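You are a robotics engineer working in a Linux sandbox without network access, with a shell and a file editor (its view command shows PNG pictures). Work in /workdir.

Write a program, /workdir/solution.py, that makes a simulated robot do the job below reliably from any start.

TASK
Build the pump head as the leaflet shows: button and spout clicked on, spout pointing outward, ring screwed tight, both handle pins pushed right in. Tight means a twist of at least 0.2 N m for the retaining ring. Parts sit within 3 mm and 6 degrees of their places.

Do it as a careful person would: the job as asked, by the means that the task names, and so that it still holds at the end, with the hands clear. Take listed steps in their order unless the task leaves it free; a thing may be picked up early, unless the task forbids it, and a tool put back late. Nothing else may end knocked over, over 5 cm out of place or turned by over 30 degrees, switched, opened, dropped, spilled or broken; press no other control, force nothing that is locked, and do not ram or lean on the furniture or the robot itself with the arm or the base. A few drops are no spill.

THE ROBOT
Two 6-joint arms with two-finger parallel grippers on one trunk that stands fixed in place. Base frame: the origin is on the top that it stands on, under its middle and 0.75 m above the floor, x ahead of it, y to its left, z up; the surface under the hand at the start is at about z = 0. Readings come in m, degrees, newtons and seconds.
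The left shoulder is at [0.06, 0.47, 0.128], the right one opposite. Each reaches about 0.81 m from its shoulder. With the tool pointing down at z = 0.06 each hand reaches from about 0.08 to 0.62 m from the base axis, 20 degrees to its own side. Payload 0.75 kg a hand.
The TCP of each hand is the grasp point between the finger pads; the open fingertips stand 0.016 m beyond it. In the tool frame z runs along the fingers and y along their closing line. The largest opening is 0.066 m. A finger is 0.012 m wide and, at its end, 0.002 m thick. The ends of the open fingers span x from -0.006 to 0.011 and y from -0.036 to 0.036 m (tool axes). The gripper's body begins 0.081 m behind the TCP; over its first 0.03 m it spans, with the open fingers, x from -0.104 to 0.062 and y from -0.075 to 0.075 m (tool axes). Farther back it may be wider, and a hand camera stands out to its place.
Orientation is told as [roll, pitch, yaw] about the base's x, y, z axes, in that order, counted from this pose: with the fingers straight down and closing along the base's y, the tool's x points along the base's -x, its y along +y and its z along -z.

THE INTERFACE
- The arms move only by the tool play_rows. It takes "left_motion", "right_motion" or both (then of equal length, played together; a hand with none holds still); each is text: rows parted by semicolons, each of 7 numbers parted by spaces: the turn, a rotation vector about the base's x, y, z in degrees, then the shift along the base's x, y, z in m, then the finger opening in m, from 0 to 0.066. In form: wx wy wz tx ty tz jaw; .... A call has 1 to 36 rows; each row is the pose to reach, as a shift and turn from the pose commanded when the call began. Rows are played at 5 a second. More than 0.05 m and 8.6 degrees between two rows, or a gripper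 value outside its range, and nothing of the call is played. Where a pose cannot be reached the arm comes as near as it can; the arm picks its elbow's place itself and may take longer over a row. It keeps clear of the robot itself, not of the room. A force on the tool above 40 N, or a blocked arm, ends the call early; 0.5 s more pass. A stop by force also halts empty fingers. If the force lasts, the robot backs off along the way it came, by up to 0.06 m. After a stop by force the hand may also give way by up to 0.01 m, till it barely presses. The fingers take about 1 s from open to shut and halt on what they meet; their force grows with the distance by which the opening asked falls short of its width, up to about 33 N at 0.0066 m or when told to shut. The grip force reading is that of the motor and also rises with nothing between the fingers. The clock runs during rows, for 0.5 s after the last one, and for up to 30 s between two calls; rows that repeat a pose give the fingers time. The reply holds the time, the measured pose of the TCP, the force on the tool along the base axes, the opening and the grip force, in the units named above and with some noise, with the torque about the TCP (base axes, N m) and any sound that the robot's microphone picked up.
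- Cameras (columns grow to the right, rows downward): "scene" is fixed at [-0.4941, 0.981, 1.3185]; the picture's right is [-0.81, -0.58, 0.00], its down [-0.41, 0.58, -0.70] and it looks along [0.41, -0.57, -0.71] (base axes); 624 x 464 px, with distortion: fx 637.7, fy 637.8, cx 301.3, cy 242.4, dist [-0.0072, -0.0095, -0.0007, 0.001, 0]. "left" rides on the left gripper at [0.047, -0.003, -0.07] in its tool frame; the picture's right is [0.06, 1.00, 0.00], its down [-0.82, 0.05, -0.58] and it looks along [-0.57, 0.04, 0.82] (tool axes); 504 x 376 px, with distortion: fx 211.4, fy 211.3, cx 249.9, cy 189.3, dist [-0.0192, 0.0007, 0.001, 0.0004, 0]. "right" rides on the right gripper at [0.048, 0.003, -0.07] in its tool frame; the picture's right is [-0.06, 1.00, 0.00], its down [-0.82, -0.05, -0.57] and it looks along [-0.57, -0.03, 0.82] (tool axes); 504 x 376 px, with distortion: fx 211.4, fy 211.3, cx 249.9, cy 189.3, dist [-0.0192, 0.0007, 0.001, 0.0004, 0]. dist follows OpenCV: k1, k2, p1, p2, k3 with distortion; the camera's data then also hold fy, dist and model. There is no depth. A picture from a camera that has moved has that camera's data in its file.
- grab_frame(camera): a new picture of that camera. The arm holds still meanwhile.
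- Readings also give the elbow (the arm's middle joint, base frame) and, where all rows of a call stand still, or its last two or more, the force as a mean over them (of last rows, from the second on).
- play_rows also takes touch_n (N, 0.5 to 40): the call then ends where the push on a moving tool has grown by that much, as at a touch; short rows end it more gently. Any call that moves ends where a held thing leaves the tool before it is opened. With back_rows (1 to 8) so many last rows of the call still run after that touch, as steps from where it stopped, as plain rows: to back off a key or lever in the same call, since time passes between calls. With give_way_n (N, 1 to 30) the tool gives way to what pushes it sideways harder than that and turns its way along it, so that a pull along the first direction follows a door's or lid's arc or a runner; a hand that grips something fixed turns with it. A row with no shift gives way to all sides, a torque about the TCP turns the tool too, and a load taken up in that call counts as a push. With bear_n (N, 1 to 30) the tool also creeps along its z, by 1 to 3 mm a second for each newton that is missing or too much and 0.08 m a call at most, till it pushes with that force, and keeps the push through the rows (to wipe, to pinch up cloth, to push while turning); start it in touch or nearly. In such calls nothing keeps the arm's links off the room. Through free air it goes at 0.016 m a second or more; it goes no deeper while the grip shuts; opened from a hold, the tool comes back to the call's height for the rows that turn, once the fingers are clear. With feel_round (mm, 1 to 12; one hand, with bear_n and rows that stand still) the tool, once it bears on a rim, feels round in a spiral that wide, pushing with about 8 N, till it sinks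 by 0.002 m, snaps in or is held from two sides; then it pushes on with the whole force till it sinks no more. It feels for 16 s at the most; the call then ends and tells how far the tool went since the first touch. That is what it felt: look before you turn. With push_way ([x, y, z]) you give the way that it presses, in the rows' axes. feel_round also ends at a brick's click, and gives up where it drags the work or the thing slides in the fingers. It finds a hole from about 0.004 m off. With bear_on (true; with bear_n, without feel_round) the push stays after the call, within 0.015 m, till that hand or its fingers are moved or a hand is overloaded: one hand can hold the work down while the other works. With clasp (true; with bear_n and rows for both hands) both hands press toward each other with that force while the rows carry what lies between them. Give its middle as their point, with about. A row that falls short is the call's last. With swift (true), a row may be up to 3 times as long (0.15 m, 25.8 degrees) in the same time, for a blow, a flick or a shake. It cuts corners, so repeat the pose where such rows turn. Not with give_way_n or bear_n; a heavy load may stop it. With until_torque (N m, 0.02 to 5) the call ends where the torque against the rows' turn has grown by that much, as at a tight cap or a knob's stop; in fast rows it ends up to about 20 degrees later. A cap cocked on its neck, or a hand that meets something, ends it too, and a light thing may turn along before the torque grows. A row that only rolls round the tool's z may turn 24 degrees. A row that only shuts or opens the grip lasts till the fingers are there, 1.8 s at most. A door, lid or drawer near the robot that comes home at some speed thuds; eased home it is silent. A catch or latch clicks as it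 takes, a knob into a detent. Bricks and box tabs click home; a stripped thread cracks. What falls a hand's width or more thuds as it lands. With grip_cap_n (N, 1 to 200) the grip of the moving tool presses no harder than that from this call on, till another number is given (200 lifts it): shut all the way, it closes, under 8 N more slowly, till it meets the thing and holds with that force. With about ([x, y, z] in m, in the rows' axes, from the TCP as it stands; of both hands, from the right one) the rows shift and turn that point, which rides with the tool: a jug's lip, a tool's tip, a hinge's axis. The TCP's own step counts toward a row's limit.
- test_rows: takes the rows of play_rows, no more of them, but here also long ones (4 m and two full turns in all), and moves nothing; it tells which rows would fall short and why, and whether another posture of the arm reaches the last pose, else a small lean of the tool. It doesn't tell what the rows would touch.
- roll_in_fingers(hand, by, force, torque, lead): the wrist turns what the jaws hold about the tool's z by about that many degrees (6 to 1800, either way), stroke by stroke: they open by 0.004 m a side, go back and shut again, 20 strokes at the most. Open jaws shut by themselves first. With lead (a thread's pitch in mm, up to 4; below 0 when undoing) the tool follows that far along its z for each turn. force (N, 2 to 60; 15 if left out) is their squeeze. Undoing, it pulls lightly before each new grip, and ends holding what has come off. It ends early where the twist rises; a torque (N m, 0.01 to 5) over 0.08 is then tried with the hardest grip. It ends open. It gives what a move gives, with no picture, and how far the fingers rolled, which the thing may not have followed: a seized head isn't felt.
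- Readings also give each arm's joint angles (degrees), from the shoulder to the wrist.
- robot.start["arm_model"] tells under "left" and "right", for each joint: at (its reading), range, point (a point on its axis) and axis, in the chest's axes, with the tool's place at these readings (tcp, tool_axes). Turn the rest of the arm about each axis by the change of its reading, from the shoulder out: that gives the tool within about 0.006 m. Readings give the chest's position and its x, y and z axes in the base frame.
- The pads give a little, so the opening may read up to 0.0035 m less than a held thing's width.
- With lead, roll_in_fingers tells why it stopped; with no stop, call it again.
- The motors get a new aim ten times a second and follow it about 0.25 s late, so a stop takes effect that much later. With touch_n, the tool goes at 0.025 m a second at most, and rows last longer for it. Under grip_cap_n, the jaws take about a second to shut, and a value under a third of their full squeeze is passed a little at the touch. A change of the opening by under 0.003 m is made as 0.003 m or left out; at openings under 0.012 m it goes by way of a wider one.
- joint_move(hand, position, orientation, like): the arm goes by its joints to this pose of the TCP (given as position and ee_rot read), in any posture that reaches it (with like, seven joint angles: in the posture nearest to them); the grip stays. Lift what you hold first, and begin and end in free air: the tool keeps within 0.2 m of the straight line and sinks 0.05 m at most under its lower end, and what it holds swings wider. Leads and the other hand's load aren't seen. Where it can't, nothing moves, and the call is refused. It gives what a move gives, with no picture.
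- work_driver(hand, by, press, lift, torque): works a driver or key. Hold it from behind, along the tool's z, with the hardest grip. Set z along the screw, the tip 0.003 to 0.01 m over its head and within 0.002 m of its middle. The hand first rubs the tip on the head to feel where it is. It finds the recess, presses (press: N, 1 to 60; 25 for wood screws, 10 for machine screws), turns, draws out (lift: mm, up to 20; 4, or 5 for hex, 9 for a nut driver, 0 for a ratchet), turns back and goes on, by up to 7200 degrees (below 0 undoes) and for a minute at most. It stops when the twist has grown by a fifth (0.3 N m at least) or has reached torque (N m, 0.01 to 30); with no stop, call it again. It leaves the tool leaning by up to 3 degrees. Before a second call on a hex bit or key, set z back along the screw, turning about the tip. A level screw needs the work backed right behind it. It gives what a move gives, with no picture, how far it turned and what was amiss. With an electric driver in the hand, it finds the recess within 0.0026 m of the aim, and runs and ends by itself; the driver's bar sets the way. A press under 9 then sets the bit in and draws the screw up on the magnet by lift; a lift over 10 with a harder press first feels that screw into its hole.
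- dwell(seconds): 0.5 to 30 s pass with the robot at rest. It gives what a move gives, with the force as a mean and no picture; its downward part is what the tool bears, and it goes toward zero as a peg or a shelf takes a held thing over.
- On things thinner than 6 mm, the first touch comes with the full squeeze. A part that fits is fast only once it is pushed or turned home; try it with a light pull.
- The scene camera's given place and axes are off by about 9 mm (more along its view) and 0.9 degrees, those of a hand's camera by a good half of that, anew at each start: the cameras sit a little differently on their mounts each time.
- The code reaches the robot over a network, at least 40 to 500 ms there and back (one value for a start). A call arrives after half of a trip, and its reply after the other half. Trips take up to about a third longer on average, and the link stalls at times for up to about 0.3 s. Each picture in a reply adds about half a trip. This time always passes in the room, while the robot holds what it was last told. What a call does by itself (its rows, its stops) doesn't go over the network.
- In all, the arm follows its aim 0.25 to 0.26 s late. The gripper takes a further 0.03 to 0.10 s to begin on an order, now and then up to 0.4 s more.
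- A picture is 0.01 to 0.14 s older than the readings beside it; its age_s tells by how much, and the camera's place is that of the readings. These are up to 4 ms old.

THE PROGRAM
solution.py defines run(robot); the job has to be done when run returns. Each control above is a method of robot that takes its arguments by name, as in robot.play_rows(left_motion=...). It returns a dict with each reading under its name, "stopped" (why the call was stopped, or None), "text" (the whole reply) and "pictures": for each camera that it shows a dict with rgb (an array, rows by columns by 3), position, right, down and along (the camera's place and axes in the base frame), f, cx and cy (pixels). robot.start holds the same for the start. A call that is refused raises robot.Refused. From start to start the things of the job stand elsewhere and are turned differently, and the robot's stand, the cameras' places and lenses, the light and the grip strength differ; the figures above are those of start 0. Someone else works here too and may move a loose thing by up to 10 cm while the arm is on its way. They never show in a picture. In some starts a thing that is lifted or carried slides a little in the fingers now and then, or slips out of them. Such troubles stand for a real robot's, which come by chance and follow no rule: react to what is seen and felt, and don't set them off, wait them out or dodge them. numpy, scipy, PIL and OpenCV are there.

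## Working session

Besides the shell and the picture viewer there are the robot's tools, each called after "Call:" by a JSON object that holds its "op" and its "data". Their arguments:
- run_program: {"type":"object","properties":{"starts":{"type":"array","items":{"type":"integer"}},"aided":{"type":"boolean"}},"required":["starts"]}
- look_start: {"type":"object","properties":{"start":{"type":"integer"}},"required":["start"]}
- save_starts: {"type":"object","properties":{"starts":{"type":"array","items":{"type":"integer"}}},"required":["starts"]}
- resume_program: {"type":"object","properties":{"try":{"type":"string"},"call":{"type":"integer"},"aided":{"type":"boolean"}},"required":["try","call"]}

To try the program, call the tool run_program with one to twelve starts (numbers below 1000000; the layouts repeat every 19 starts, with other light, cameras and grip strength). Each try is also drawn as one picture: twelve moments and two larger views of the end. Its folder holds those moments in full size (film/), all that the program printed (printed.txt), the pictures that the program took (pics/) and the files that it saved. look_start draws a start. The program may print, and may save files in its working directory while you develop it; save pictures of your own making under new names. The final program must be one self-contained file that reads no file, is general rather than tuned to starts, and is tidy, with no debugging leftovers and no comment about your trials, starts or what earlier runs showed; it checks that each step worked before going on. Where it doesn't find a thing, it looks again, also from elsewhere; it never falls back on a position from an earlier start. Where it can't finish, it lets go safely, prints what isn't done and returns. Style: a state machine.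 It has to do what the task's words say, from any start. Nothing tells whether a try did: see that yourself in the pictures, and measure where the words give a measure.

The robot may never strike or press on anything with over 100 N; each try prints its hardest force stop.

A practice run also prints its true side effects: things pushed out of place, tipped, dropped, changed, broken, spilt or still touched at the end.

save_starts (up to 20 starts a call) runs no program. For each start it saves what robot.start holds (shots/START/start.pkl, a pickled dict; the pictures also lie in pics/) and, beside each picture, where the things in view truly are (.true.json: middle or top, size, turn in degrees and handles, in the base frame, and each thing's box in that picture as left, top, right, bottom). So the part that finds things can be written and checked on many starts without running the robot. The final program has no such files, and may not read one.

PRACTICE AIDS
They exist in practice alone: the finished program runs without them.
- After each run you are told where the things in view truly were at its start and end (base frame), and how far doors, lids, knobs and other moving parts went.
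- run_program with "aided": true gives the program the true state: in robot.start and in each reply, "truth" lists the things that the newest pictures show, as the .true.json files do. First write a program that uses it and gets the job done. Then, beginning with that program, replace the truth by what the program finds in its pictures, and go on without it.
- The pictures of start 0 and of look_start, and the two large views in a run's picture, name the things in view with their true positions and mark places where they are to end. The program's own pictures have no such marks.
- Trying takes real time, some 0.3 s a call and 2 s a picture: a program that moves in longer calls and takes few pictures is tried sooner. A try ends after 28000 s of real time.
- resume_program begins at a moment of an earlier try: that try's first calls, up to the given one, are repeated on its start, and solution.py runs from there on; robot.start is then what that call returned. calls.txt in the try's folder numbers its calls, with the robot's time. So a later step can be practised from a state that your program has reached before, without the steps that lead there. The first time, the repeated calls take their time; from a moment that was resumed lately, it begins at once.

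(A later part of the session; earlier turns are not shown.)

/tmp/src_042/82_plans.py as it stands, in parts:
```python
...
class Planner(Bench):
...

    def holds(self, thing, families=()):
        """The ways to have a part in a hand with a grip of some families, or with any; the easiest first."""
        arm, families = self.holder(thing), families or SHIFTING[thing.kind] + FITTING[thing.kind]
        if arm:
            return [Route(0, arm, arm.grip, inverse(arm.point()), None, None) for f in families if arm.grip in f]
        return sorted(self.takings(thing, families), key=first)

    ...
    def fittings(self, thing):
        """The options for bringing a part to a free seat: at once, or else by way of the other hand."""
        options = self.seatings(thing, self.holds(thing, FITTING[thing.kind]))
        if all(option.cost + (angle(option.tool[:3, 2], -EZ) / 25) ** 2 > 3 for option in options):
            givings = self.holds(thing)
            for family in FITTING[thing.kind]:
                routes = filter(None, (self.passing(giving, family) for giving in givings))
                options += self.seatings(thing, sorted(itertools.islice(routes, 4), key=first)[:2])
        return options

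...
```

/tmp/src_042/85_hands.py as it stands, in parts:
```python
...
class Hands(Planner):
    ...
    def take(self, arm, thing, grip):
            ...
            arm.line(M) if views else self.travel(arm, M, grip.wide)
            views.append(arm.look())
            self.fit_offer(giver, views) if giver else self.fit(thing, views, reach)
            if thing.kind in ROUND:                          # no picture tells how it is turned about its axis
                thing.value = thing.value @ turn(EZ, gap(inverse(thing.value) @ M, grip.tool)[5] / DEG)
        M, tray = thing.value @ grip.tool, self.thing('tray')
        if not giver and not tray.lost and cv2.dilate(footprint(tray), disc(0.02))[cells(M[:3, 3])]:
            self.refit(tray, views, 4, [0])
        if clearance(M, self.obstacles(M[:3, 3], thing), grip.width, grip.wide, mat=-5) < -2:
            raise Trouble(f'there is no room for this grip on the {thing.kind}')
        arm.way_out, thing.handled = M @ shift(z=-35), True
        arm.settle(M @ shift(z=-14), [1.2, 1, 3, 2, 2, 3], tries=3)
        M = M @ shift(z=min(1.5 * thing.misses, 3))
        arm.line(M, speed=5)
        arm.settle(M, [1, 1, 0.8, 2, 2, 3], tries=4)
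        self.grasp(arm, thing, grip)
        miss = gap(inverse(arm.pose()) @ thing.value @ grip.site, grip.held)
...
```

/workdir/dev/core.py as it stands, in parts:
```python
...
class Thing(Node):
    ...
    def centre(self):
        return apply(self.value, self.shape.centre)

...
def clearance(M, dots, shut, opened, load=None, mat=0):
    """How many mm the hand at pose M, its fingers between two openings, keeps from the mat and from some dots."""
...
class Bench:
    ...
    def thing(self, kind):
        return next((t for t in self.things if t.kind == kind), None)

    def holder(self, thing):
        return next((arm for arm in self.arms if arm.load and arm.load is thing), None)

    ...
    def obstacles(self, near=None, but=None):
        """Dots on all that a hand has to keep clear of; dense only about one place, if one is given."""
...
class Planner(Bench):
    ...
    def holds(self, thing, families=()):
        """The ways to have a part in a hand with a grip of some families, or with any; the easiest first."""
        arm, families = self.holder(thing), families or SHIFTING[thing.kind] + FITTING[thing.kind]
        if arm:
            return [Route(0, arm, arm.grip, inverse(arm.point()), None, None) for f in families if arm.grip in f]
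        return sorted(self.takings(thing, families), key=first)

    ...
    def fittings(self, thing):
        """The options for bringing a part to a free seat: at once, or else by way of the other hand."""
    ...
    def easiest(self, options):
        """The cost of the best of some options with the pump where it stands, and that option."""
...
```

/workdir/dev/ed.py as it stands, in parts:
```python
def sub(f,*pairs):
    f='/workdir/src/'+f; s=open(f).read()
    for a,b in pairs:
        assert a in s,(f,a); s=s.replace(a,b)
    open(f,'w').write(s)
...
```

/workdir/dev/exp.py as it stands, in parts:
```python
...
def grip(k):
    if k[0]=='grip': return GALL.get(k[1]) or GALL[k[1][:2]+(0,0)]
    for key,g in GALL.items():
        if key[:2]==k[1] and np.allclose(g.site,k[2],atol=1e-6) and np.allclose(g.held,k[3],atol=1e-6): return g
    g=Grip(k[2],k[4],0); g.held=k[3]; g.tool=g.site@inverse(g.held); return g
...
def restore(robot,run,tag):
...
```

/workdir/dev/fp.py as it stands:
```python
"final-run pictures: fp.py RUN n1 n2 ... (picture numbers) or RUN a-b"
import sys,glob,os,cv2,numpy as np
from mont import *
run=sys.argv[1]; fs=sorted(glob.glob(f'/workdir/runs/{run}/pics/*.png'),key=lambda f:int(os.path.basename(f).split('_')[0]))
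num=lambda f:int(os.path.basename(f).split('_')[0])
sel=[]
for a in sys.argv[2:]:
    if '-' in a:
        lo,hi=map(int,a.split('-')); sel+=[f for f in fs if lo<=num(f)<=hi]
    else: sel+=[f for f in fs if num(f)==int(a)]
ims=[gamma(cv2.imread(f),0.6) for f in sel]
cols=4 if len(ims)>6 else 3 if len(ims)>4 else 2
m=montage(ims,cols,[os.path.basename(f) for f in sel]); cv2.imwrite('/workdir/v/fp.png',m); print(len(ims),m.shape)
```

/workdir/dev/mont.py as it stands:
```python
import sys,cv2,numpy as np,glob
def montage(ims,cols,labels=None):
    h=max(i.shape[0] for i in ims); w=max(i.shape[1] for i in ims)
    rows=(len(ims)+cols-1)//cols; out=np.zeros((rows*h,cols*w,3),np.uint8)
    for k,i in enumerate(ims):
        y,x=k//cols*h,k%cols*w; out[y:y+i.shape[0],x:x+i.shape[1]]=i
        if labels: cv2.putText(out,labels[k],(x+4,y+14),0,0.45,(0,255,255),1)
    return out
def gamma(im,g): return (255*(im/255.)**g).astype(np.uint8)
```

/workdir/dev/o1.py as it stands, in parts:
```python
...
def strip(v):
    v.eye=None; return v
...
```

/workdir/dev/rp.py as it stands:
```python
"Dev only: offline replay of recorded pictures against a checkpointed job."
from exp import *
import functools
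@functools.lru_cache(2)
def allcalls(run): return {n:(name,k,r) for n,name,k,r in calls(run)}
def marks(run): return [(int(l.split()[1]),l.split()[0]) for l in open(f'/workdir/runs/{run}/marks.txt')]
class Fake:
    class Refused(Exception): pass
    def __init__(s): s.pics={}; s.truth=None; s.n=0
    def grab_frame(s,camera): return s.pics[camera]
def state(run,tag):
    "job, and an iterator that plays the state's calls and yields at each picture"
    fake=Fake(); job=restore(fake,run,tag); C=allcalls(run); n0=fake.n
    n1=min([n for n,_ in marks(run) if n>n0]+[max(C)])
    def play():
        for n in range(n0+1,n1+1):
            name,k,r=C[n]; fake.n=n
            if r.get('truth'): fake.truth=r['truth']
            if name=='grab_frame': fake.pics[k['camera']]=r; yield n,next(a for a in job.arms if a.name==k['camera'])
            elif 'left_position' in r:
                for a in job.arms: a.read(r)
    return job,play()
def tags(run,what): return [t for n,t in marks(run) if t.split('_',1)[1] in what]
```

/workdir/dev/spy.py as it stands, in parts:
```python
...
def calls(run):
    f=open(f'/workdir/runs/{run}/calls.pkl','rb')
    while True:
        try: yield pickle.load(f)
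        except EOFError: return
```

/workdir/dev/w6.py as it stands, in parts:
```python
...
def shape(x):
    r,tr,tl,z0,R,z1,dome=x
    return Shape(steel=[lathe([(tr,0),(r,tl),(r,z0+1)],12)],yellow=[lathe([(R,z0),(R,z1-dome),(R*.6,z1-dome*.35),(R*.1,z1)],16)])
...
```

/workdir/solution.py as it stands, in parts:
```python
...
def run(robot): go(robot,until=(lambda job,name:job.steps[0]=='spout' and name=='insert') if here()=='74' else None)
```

View /workdir/v/fp.png

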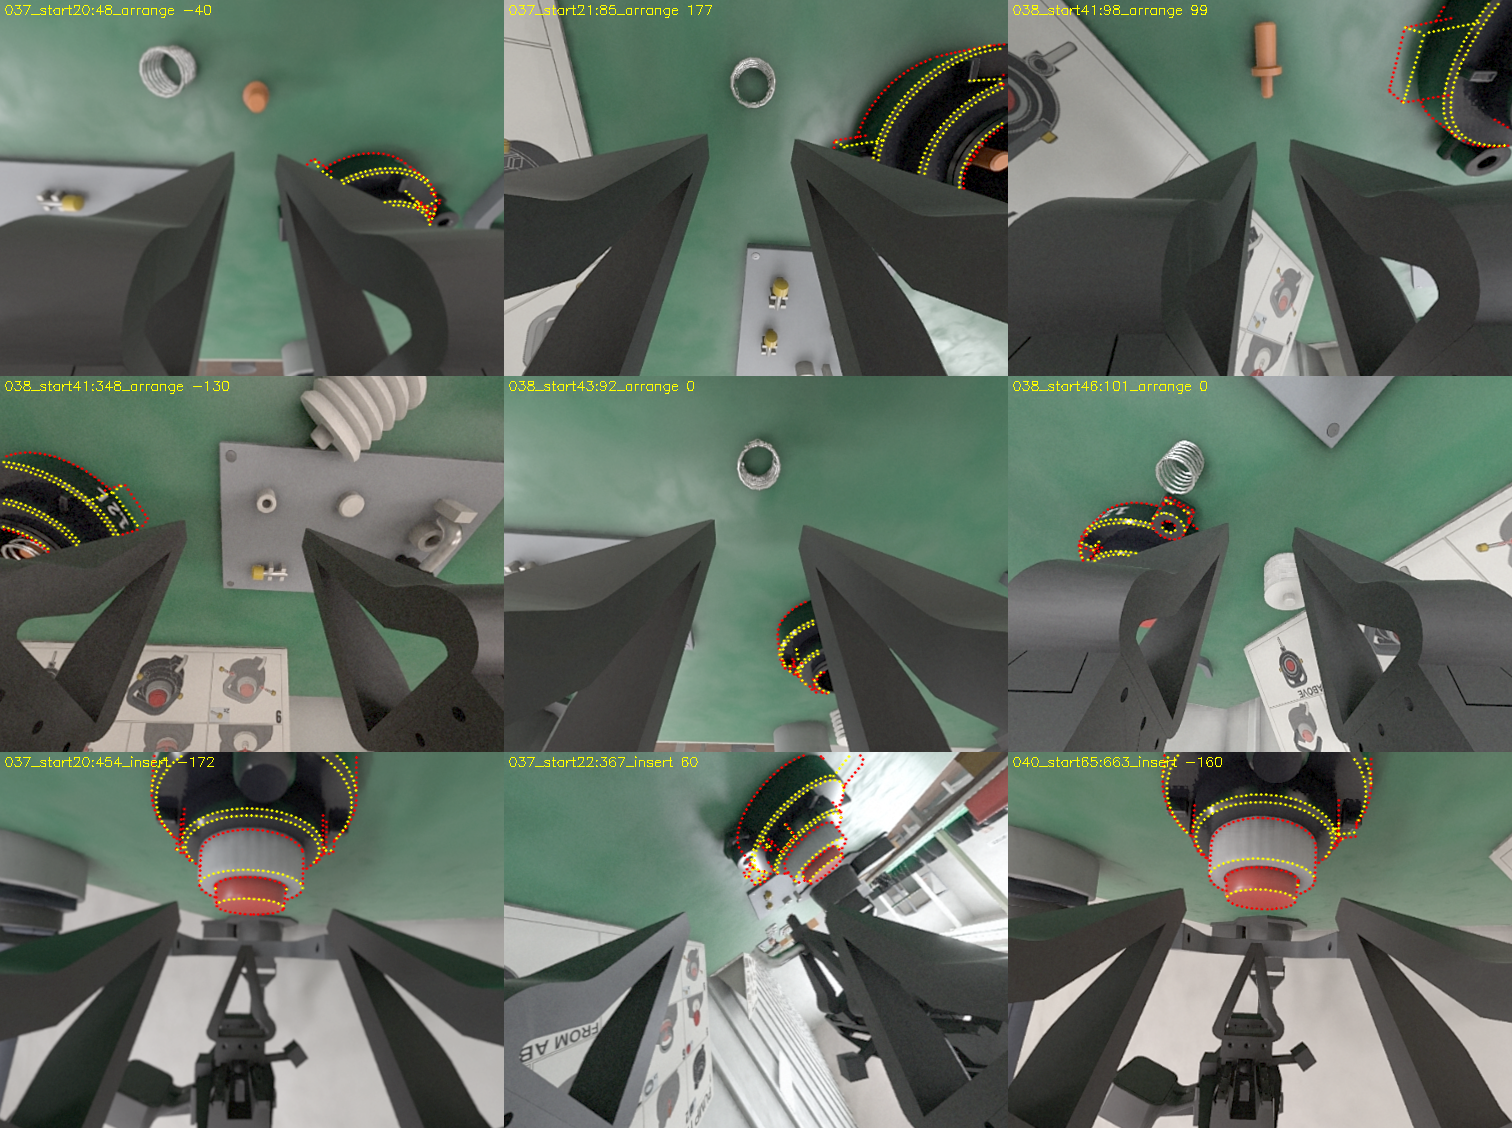

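```bash
cd /workdir/dev; export OMP_NUM_THREADS=1 OPENBLAS_NUM_THREADS=1 PYTHONPATH=.:$PYTHONPATH; cat > g1.py <<'E'
"the grip with which the spout is first taken, in all layouts"
from rp import *
from multiprocessing import Pool
def one(run):
    for tag in tags(run,['fetch']):
        job=restore(None,run,tag)
        if job.part.kind==KIND and not job.holder(job.part): break
    else: return
    t=job.part; _,o=job.easiest(job.fittings(t)); H=job.holds(t)
    def room(g): return clearance(t.value@g.tool,job.obstacles(t.centre(),t),g.width,g.wide,mat=-5)
    def d(g): return 'w%.0f at %s room %.1f'%(g.width,(g.site[:3,3]/MM).round().astype(int),room(g))
    s='%s L%d z%.0f: '%(run,int(run.split('start')[1])%19,t.centre()[2]/MM)
    if o: s+='%s %s cost %.1f'%('pass' if o.route.first else 'direct',d(o.route.first or o.route.grip),o.route.cost)
    else: s+='relay'
    return s+' | easiest %s cost %.1f'%(d(H[0].grip),H[0].cost) if H else s
KIND=sys.argv[1]
R=[d.split('/')[-1] for r in sys.argv[2:] for d in sorted(glob.glob(f'/workdir/runs/{r}_*'))]
with Pool(2) as p:
    for s in p.map(one,R,1):
        if s: print(s)
E
time python3 g1.py spout 037 038 040 042
```

```text
037_start19 L0 z11: pass w9 at [0 0 5] room 3.9 cost 7.2 | easiest w9 at [0 0 5] room 3.9 cost 1.4
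037_start20 L1 z12: pass w9 at [45  0 15] room -0.7 cost 10.4 | easiest w9 at [45  0 15] room -0.7 cost 5.0
037_start21 L2 z8: pass w9 at [0 0 5] room 9.0 cost 7.7 | easiest w9 at [0 0 5] room 8.9 cost 1.9
037_start22 L3 z25: direct w17 at [ 0  0 27] room 11.5 cost 1.4 | easiest w17 at [ 0  0 27] room 13.7 cost 1.2
037_start23 L4 z8: pass w9 at [31  0 27] room 8.3 cost 7.9 | easiest w9 at [31  0 27] room 8.3 cost 2.3
037_start25 L6 z12: pass w9 at [31  0 27] room 4.5 cost 9.1 | easiest w35 at [ 0  0 18] room 2.7 cost 2.8
037_start26 L7 z12: pass w9 at [0 0 5] room 8.0 cost 6.9 | easiest w9 at [0 0 5] room 8.0 cost 1.3
037_start27 L8 z15: pass w9 at [0 0 5] room 4.9 cost 7.1 | easiest w9 at [0 0 5] room 4.9 cost 1.4
037_start29 L10 z28: direct w17 at [ 0  0 27] room 9.6 cost 1.1 | easiest w17 at [ 0  0 27] room 9.6 cost 1.1
037_start36 L17 z19: pass w9 at [45  0 15] room 6.7 cost 6.6 | easiest w9 at [45  0 15] room 6.7 cost 1.1
038_start46 L8 z15: pass w9 at [0 0 5] room 4.9 cost 7.3 | easiest w9 at [0 0 5] room 4.9 cost 1.5
038_start47 L9 z8: pass w9 at [0 0 5] room 9.1 cost 7.5 | easiest w9 at [0 0 5] room 9.1 cost 1.8
038_start48 L10 z27: direct w17 at [ 0  0 27] room 7.9 cost 1.0 | easiest w17 at [ 0  0 27] room 7.9 cost 1.0
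038_start49 L11 z6: relay
040_start61 L4 z8: pass w9 at [31  0 27] room 7.7 cost 8.0 | easiest w9 at [19  0 27] room 8.3 cost 2.3
040_start62 L5 z11: pass w9 at [0 0 5] room 7.6 cost 7.4 | easiest w9 at [0 0 5] room 7.2 cost 1.8
040_start63 L6 z9: pass w9 at [45  0 15] room 6.7 cost 8.3 | easiest w9 at [31  0 27] room 4.2 cost 1.6
040_start64 L7 z13: pass w9 at [0 0 5] room 6.9 cost 6.7 | easiest w9 at [0 0 5] room 6.9 cost 1.1
040_start65 L8 z14: pass w9 at [0 0 5] room 4.6 cost 7.3 | easiest w9 at [0 0 5] room 4.6 cost 1.5
040_start66 L9 z8: pass w9 at [0 0 5] room 8.2 cost 7.6 | easiest w9 at [0 0 5] room 8.2 cost 1.9
040_start67 L10 z29: direct w17 at [ 0  0 27] room 9.4 cost 1.0 | easiest w17 at [ 0  0 27] room 9.4 cost 1.0
040_start68 L11 z7: pass w9 at [26  0 27] room 5.6 cost 10.2 | easiest w9 at [19  0 27] room 6.0 cost 4.1
040_start69 L12 z16: pass w9 at [0 0 5] room 3.8 cost 6.7 | easiest w9 at [0 0 5] room 3.8 cost 1.0
042_start74 L17 z16: pass w9 at [45  0 15] room 0.3 cost 8.7 | easiest w35 at [ 0  0 18] room 4.4 cost 2.4
042_start77 L1 z16: pass w9 at [31  0 27] room 3.2 cost 6.9 | easiest w9 at [31  0 27] room 3.2 cost 1.3
real	0m9.010s
user	0m15.872s
sys	0m0.182s
```

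```bash
cd /workdir/dev; export OMP_NUM_THREADS=1 OPENBLAS_NUM_THREADS=1 PYTHONPATH=.:$PYTHONPATH; for k in pin valve spring bellows button ring handle; do echo -n "$k: "; python3 g1.py $k 037 038 040 042 | sed 's/|.*//' | grep -o "room [-0-9.]*\|relay" | sed 's/room //' | sort -n | head -8 | tr '\n' ' '; echo; done
```

```text
pin: -0.6 -0.0 0.6 1.2 1.2 1.3 1.3 1.3 
valve: 10.3 11.2 11.7 13.7 15.8 15.9 19.0 21.6 
spring: 7.3 7.8 8.1 14.2 20.6 21.6 21.6 22.3 
bellows: relay relay relay relay 41.2 41.9 43.0 43.1 
button: relay relay relay relay 7.5 9.3 9.6 9.6 
ring: 8.1 8.2 8.2 8.3 8.5 8.6 8.9 8.9 
handle: 7.0 7.3 7.3 8.0 8.0 8.2 8.4 8.6 
```

```bash
cd /workdir/dev; export OMP_NUM_THREADS=1 OPENBLAS_NUM_THREADS=1 PYTHONPATH=.:$PYTHONPATH; python3 - <<'E'
from ed import *
sub('82_plans.py',('''            givings = self.holds(thing)
''','''            givings = [way for way in self.holds(thing) if self.holder(thing) or self.room(thing, way.grip) > 2]
'''),('''    def holds(self, thing, families=()):''','''    def room(self, thing, grip):
        """How many mm a hand with some grip on a thing keeps from the other things."""
        M = thing.value @ grip.tool
        return clearance(M, self.obstacles(M[:3, 3], thing), grip.width, grip.wide, mat=-5)

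    def holds(self, thing, families=()):'''))
sub('85_hands.py',('''        if clearance(M, self.obstacles(M[:3, 3], thing), grip.width, grip.wide, mat=-5) < -2:''','''        if self.room(thing, grip) < -2:'''))
E
cd ..; python3 build.py; cd dev; python3 lint.py; python3 g1.py spout 037 042 | grep "L1 \|L17\|L6"; cat ../runs/041_start77/printed.txt; awk '{printf "%s:%d:%s ",$1,$2,substr($4,1,1)}' ../runs/041_start77/calls.txt | tr ' ' '\n' | grep ":j" | tr '\n' ' '
```

```text
self attrs never set: set()
set but never read: set()
long lines: [] 2466
037_start20 L1 z12: relay | easiest w9 at [45  0 15] room -0.7 cost 5.0
037_start25 L6 z12: pass w9 at [31  0 27] room 4.5 cost 9.1 | easiest w35 at [ 0  0 18] room 2.7 cost 2.8
037_start36 L17 z19: pass w9 at [45  0 15] room 6.7 cost 6.6 | easiest w9 at [45  0 15] room 6.7 cost 1.1
042_start74 L17 z16: relay | easiest w35 at [ 0  0 18] room 4.4 cost 2.4
042_start77 L1 z16: pass w9 at [31  0 27] room 3.2 cost 6.9 | easiest w9 at [31  0 27] room 3.2 cost 1.3
insert: the bellows does not go in
insert: the bellows does not go in
pinch: the pin is not where it was
check: the pin is not where it was
pinch: the pin is not where it was
pinch: the pin is not where it was
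The pump head is built.
1:1:j 2:3:j 235:425:j 238:429:j 301:518:j 304:522:j 816:1484:j 817:1485:j 875:1599:j 876:1600:j 977:1810:j 978:1811:j 1071:2020:j 1072:2021:j 
```

View /workdir/runs/041_start77/film.png

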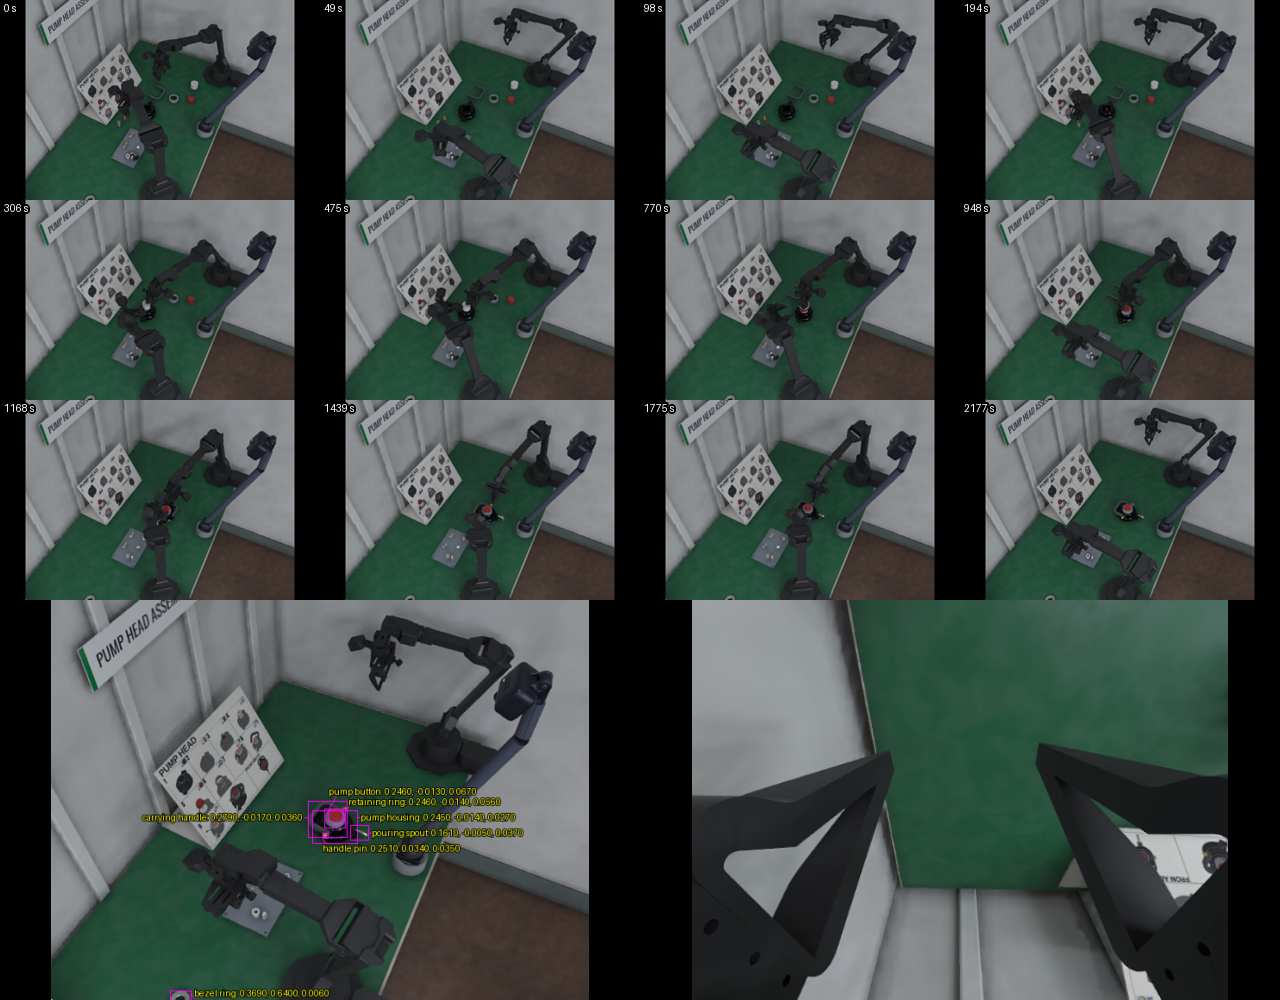

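```bash
cd /workdir/dev; python3 - <<'E'
import glob,os
run='041_start77'
g=[int(l.split()[0]) for l in open(f'../runs/{run}/calls.txt') if 'grab' in l]
p=sorted((int(os.path.basename(f).split('_')[0]),f) for f in glob.glob(f'../runs/{run}/pics/*.png'))[3:]
print(len(g),len(p)); print([(a,b[0]) for a,b in zip(g,p) if 780<a<900 or 960<a<985 or a>1055])
E
```

```text
353 353
[(783, 843), (786, 846), (793, 853), (811, 872), (815, 876), (821, 882), (825, 886), (829, 891), (836, 898), (838, 900), (845, 907), (851, 913), (853, 915), (854, 916), (855, 917), (857, 919), (858, 920), (860, 922), (861, 923), (863, 925), (864, 926), (866, 928), (867, 929), (869, 931), (870, 932), (873, 936), (874, 937), (883, 946), (886, 949), (890, 953), (893, 956), (895, 958), (972, 1037), (976, 1041), (984, 1049), (1066, 1133), (1070, 1137), (1078, 1145), (1081, 1148), (1085, 1152), (1091, 1158), (1094, 1162), (1101, 1169), (1108, 1176), (1128, 1196), (1131, 1199)]
```

```bash
cd /workdir/dev; python3 fp.py 041_start77 843-917
```

```text
15 (1504, 2016, 3)
```

View /workdir/v/fp.png

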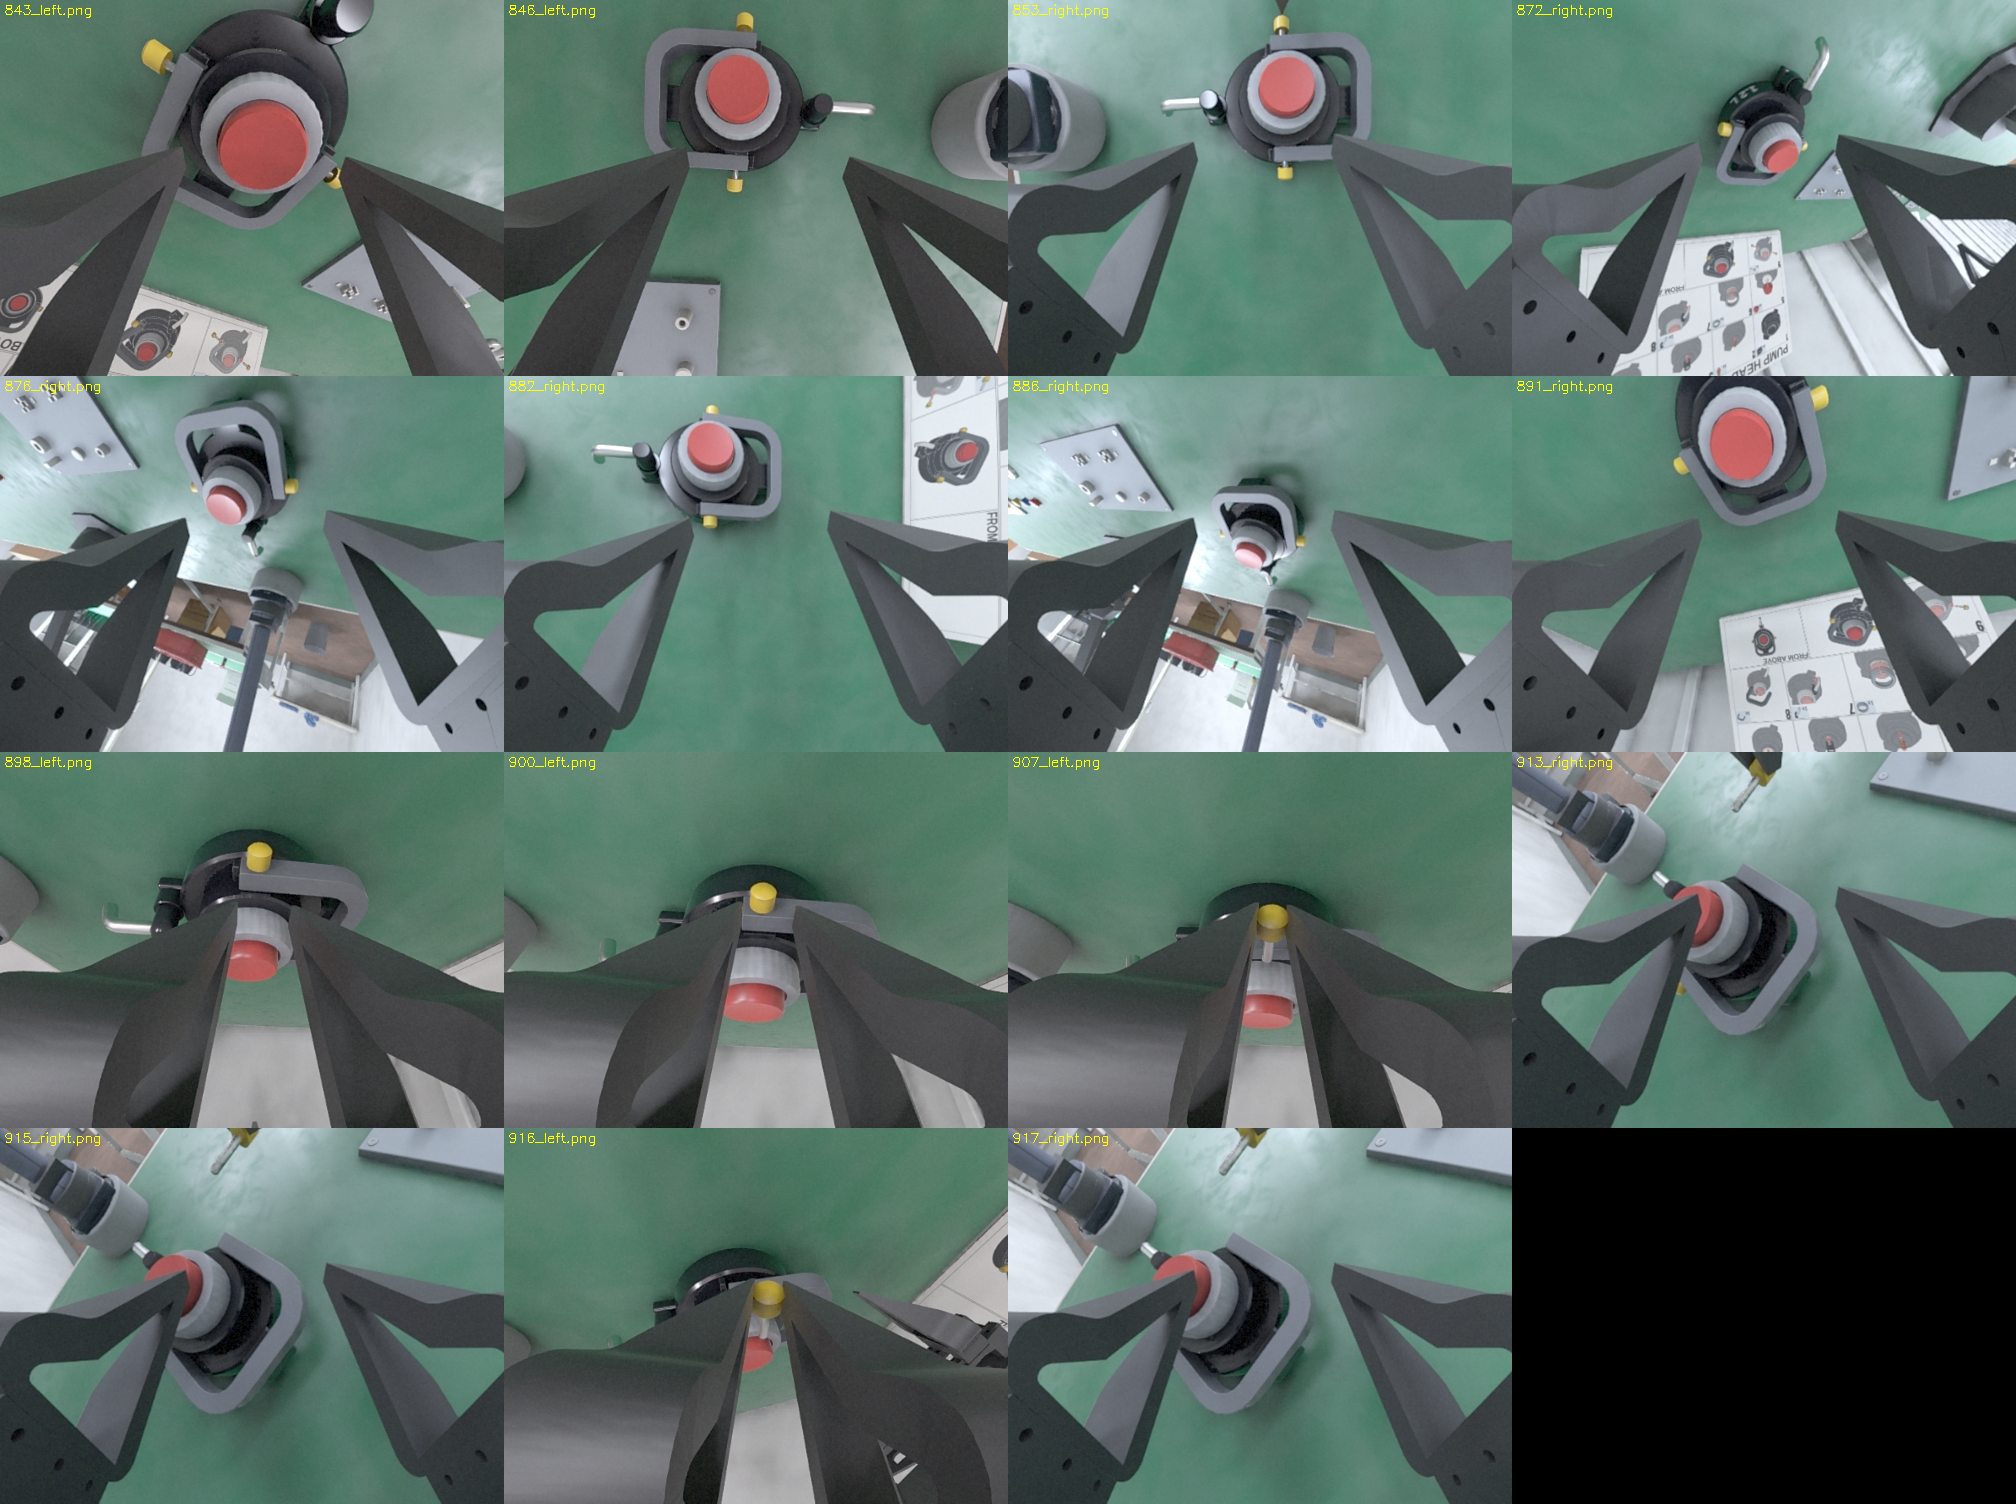

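```bash
cd /workdir/dev; cat > fq.py <<'E'
"final-run pictures by call numbers, cropped: fq.py RUN a b [camera] [step] [x0 y0 x1 y1]"
import sys,glob,os,cv2,numpy as np
from mont import *
run,a,b=sys.argv[1],int(sys.argv[2]),int(sys.argv[3]); cam=sys.argv[4] if len(sys.argv)>4 else ''; step=int(sys.argv[5]) if len(sys.argv)>5 else 1
box=list(map(int,sys.argv[6:10])) or [0,0,504,376]
g=[int(l.split()[0]) for l in open(f'/workdir/runs/{run}/calls.txt') if 'grab' in l]
p=sorted((int(os.path.basename(f).split('_')[0]),f) for f in glob.glob(f'/workdir/runs/{run}/pics/*.png'))[3:]
sel=[(n,f) for n,(_,f) in zip(g,p) if a<=n<=b and cam.strip('-') in os.path.basename(f)][::step]
z=max(1,round(380/(box[2]-box[0])))
ims=[cv2.resize(gamma(cv2.imread(f),0.7)[box[1]:box[3],box[0]:box[2]],None,fx=z,fy=z,interpolation=cv2.INTER_CUBIC) for n,f in sel]
m=montage(ims,min(len(ims),1600//ims[0].shape[1]),[f'{n} {os.path.basename(f)}' for n,f in sel]); cv2.imwrite('/workdir/v/fp.png',m); print(len(ims),m.shape)
E
python3 fq.py 041_start77 160 345 left 5; sed -n '/^def cheapest/,/^$/p' ../src/*.py
```

```text
9 (1128, 1512, 3)
def cheapest(costs, extra):
    """The least of some costs, once extra(k), which is slow and never below 0, is added; and its number k."""
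    best = np.inf, None
    for k in np.argsort(costs):
        if costs[k] >= best[0]:
            break
        best = min(best, (costs[k] + extra(k), k), key=first)
    return best
```

View /workdir/v/fp.png

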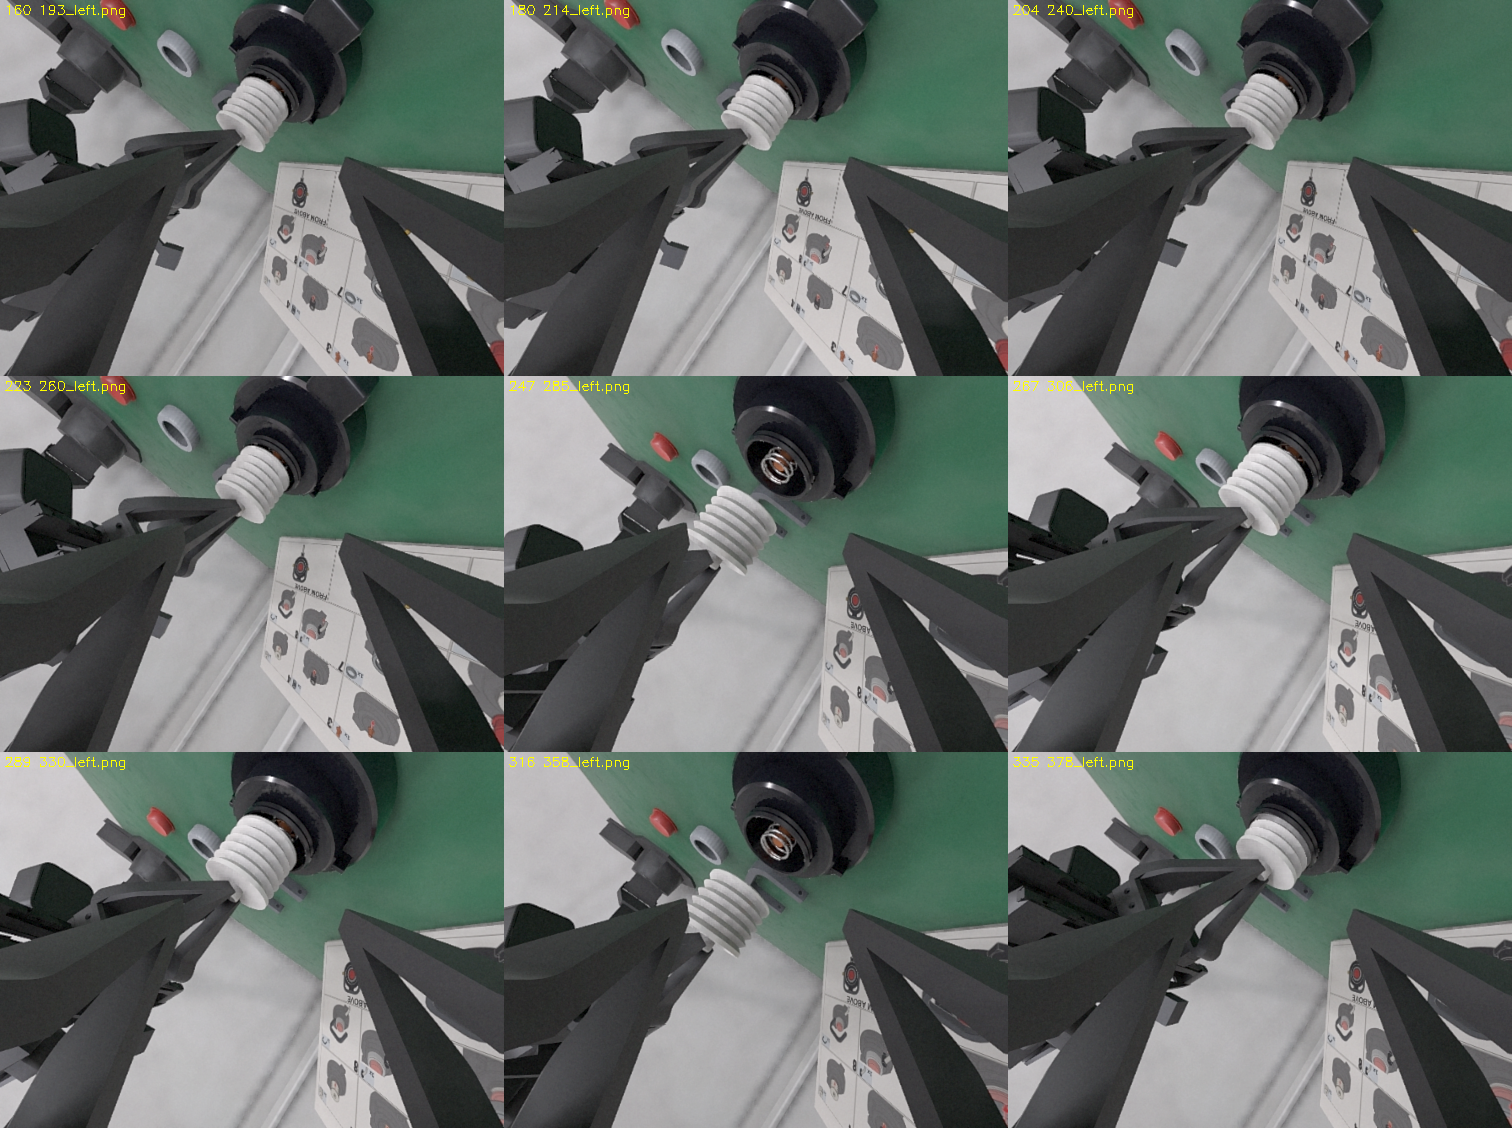

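```bash
cd /workdir/dev; python3 - <<'E'
import cv2,glob,os,numpy as np
from mont import *
run='041_start77'
g=[int(l.split()[0]) for l in open(f'/workdir/runs/{run}/calls.txt') if 'grab' in l]
p=sorted((int(os.path.basename(f).split('_')[0]),f) for f in glob.glob(f'/workdir/runs/{run}/pics/*.png'))[3:]
P=dict(zip(g,[f for _,f in p])); print([(n,os.path.basename(f)[-9:-4]) for n,f in P.items() if 120<n<200 or 315<n<345])
E
python3 fq.py 041_start77 124 185 - 1 170 0 370 200
```

```text
[(121, 'right'), (128, 'right'), (130, 'right'), (136, 'right'), (142, '_left'), (144, '_left'), (145, 'right'), (146, '_left'), (148, 'right'), (149, '_left'), (159, 'right'), (160, '_left'), (163, 'right'), (164, '_left'), (166, 'right'), (167, '_left'), (169, 'right'), (170, '_left'), (172, 'right'), (173, '_left'), (179, 'right'), (180, '_left'), (186, 'right'), (187, '_left'), (189, 'right'), (190, '_left'), (192, 'right'), (193, '_left'), (195, 'right'), (196, '_left'), (316, '_left'), (317, 'right'), (318, '_left'), (320, 'right'), (321, '_left'), (328, 'right'), (329, '_left'), (331, 'right'), (332, '_left'), (334, 'right'), (335, '_left'), (337, 'right'), (338, '_left'), (341, 'right'), (342, '_left')]
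21 (2400, 1600, 3)
```

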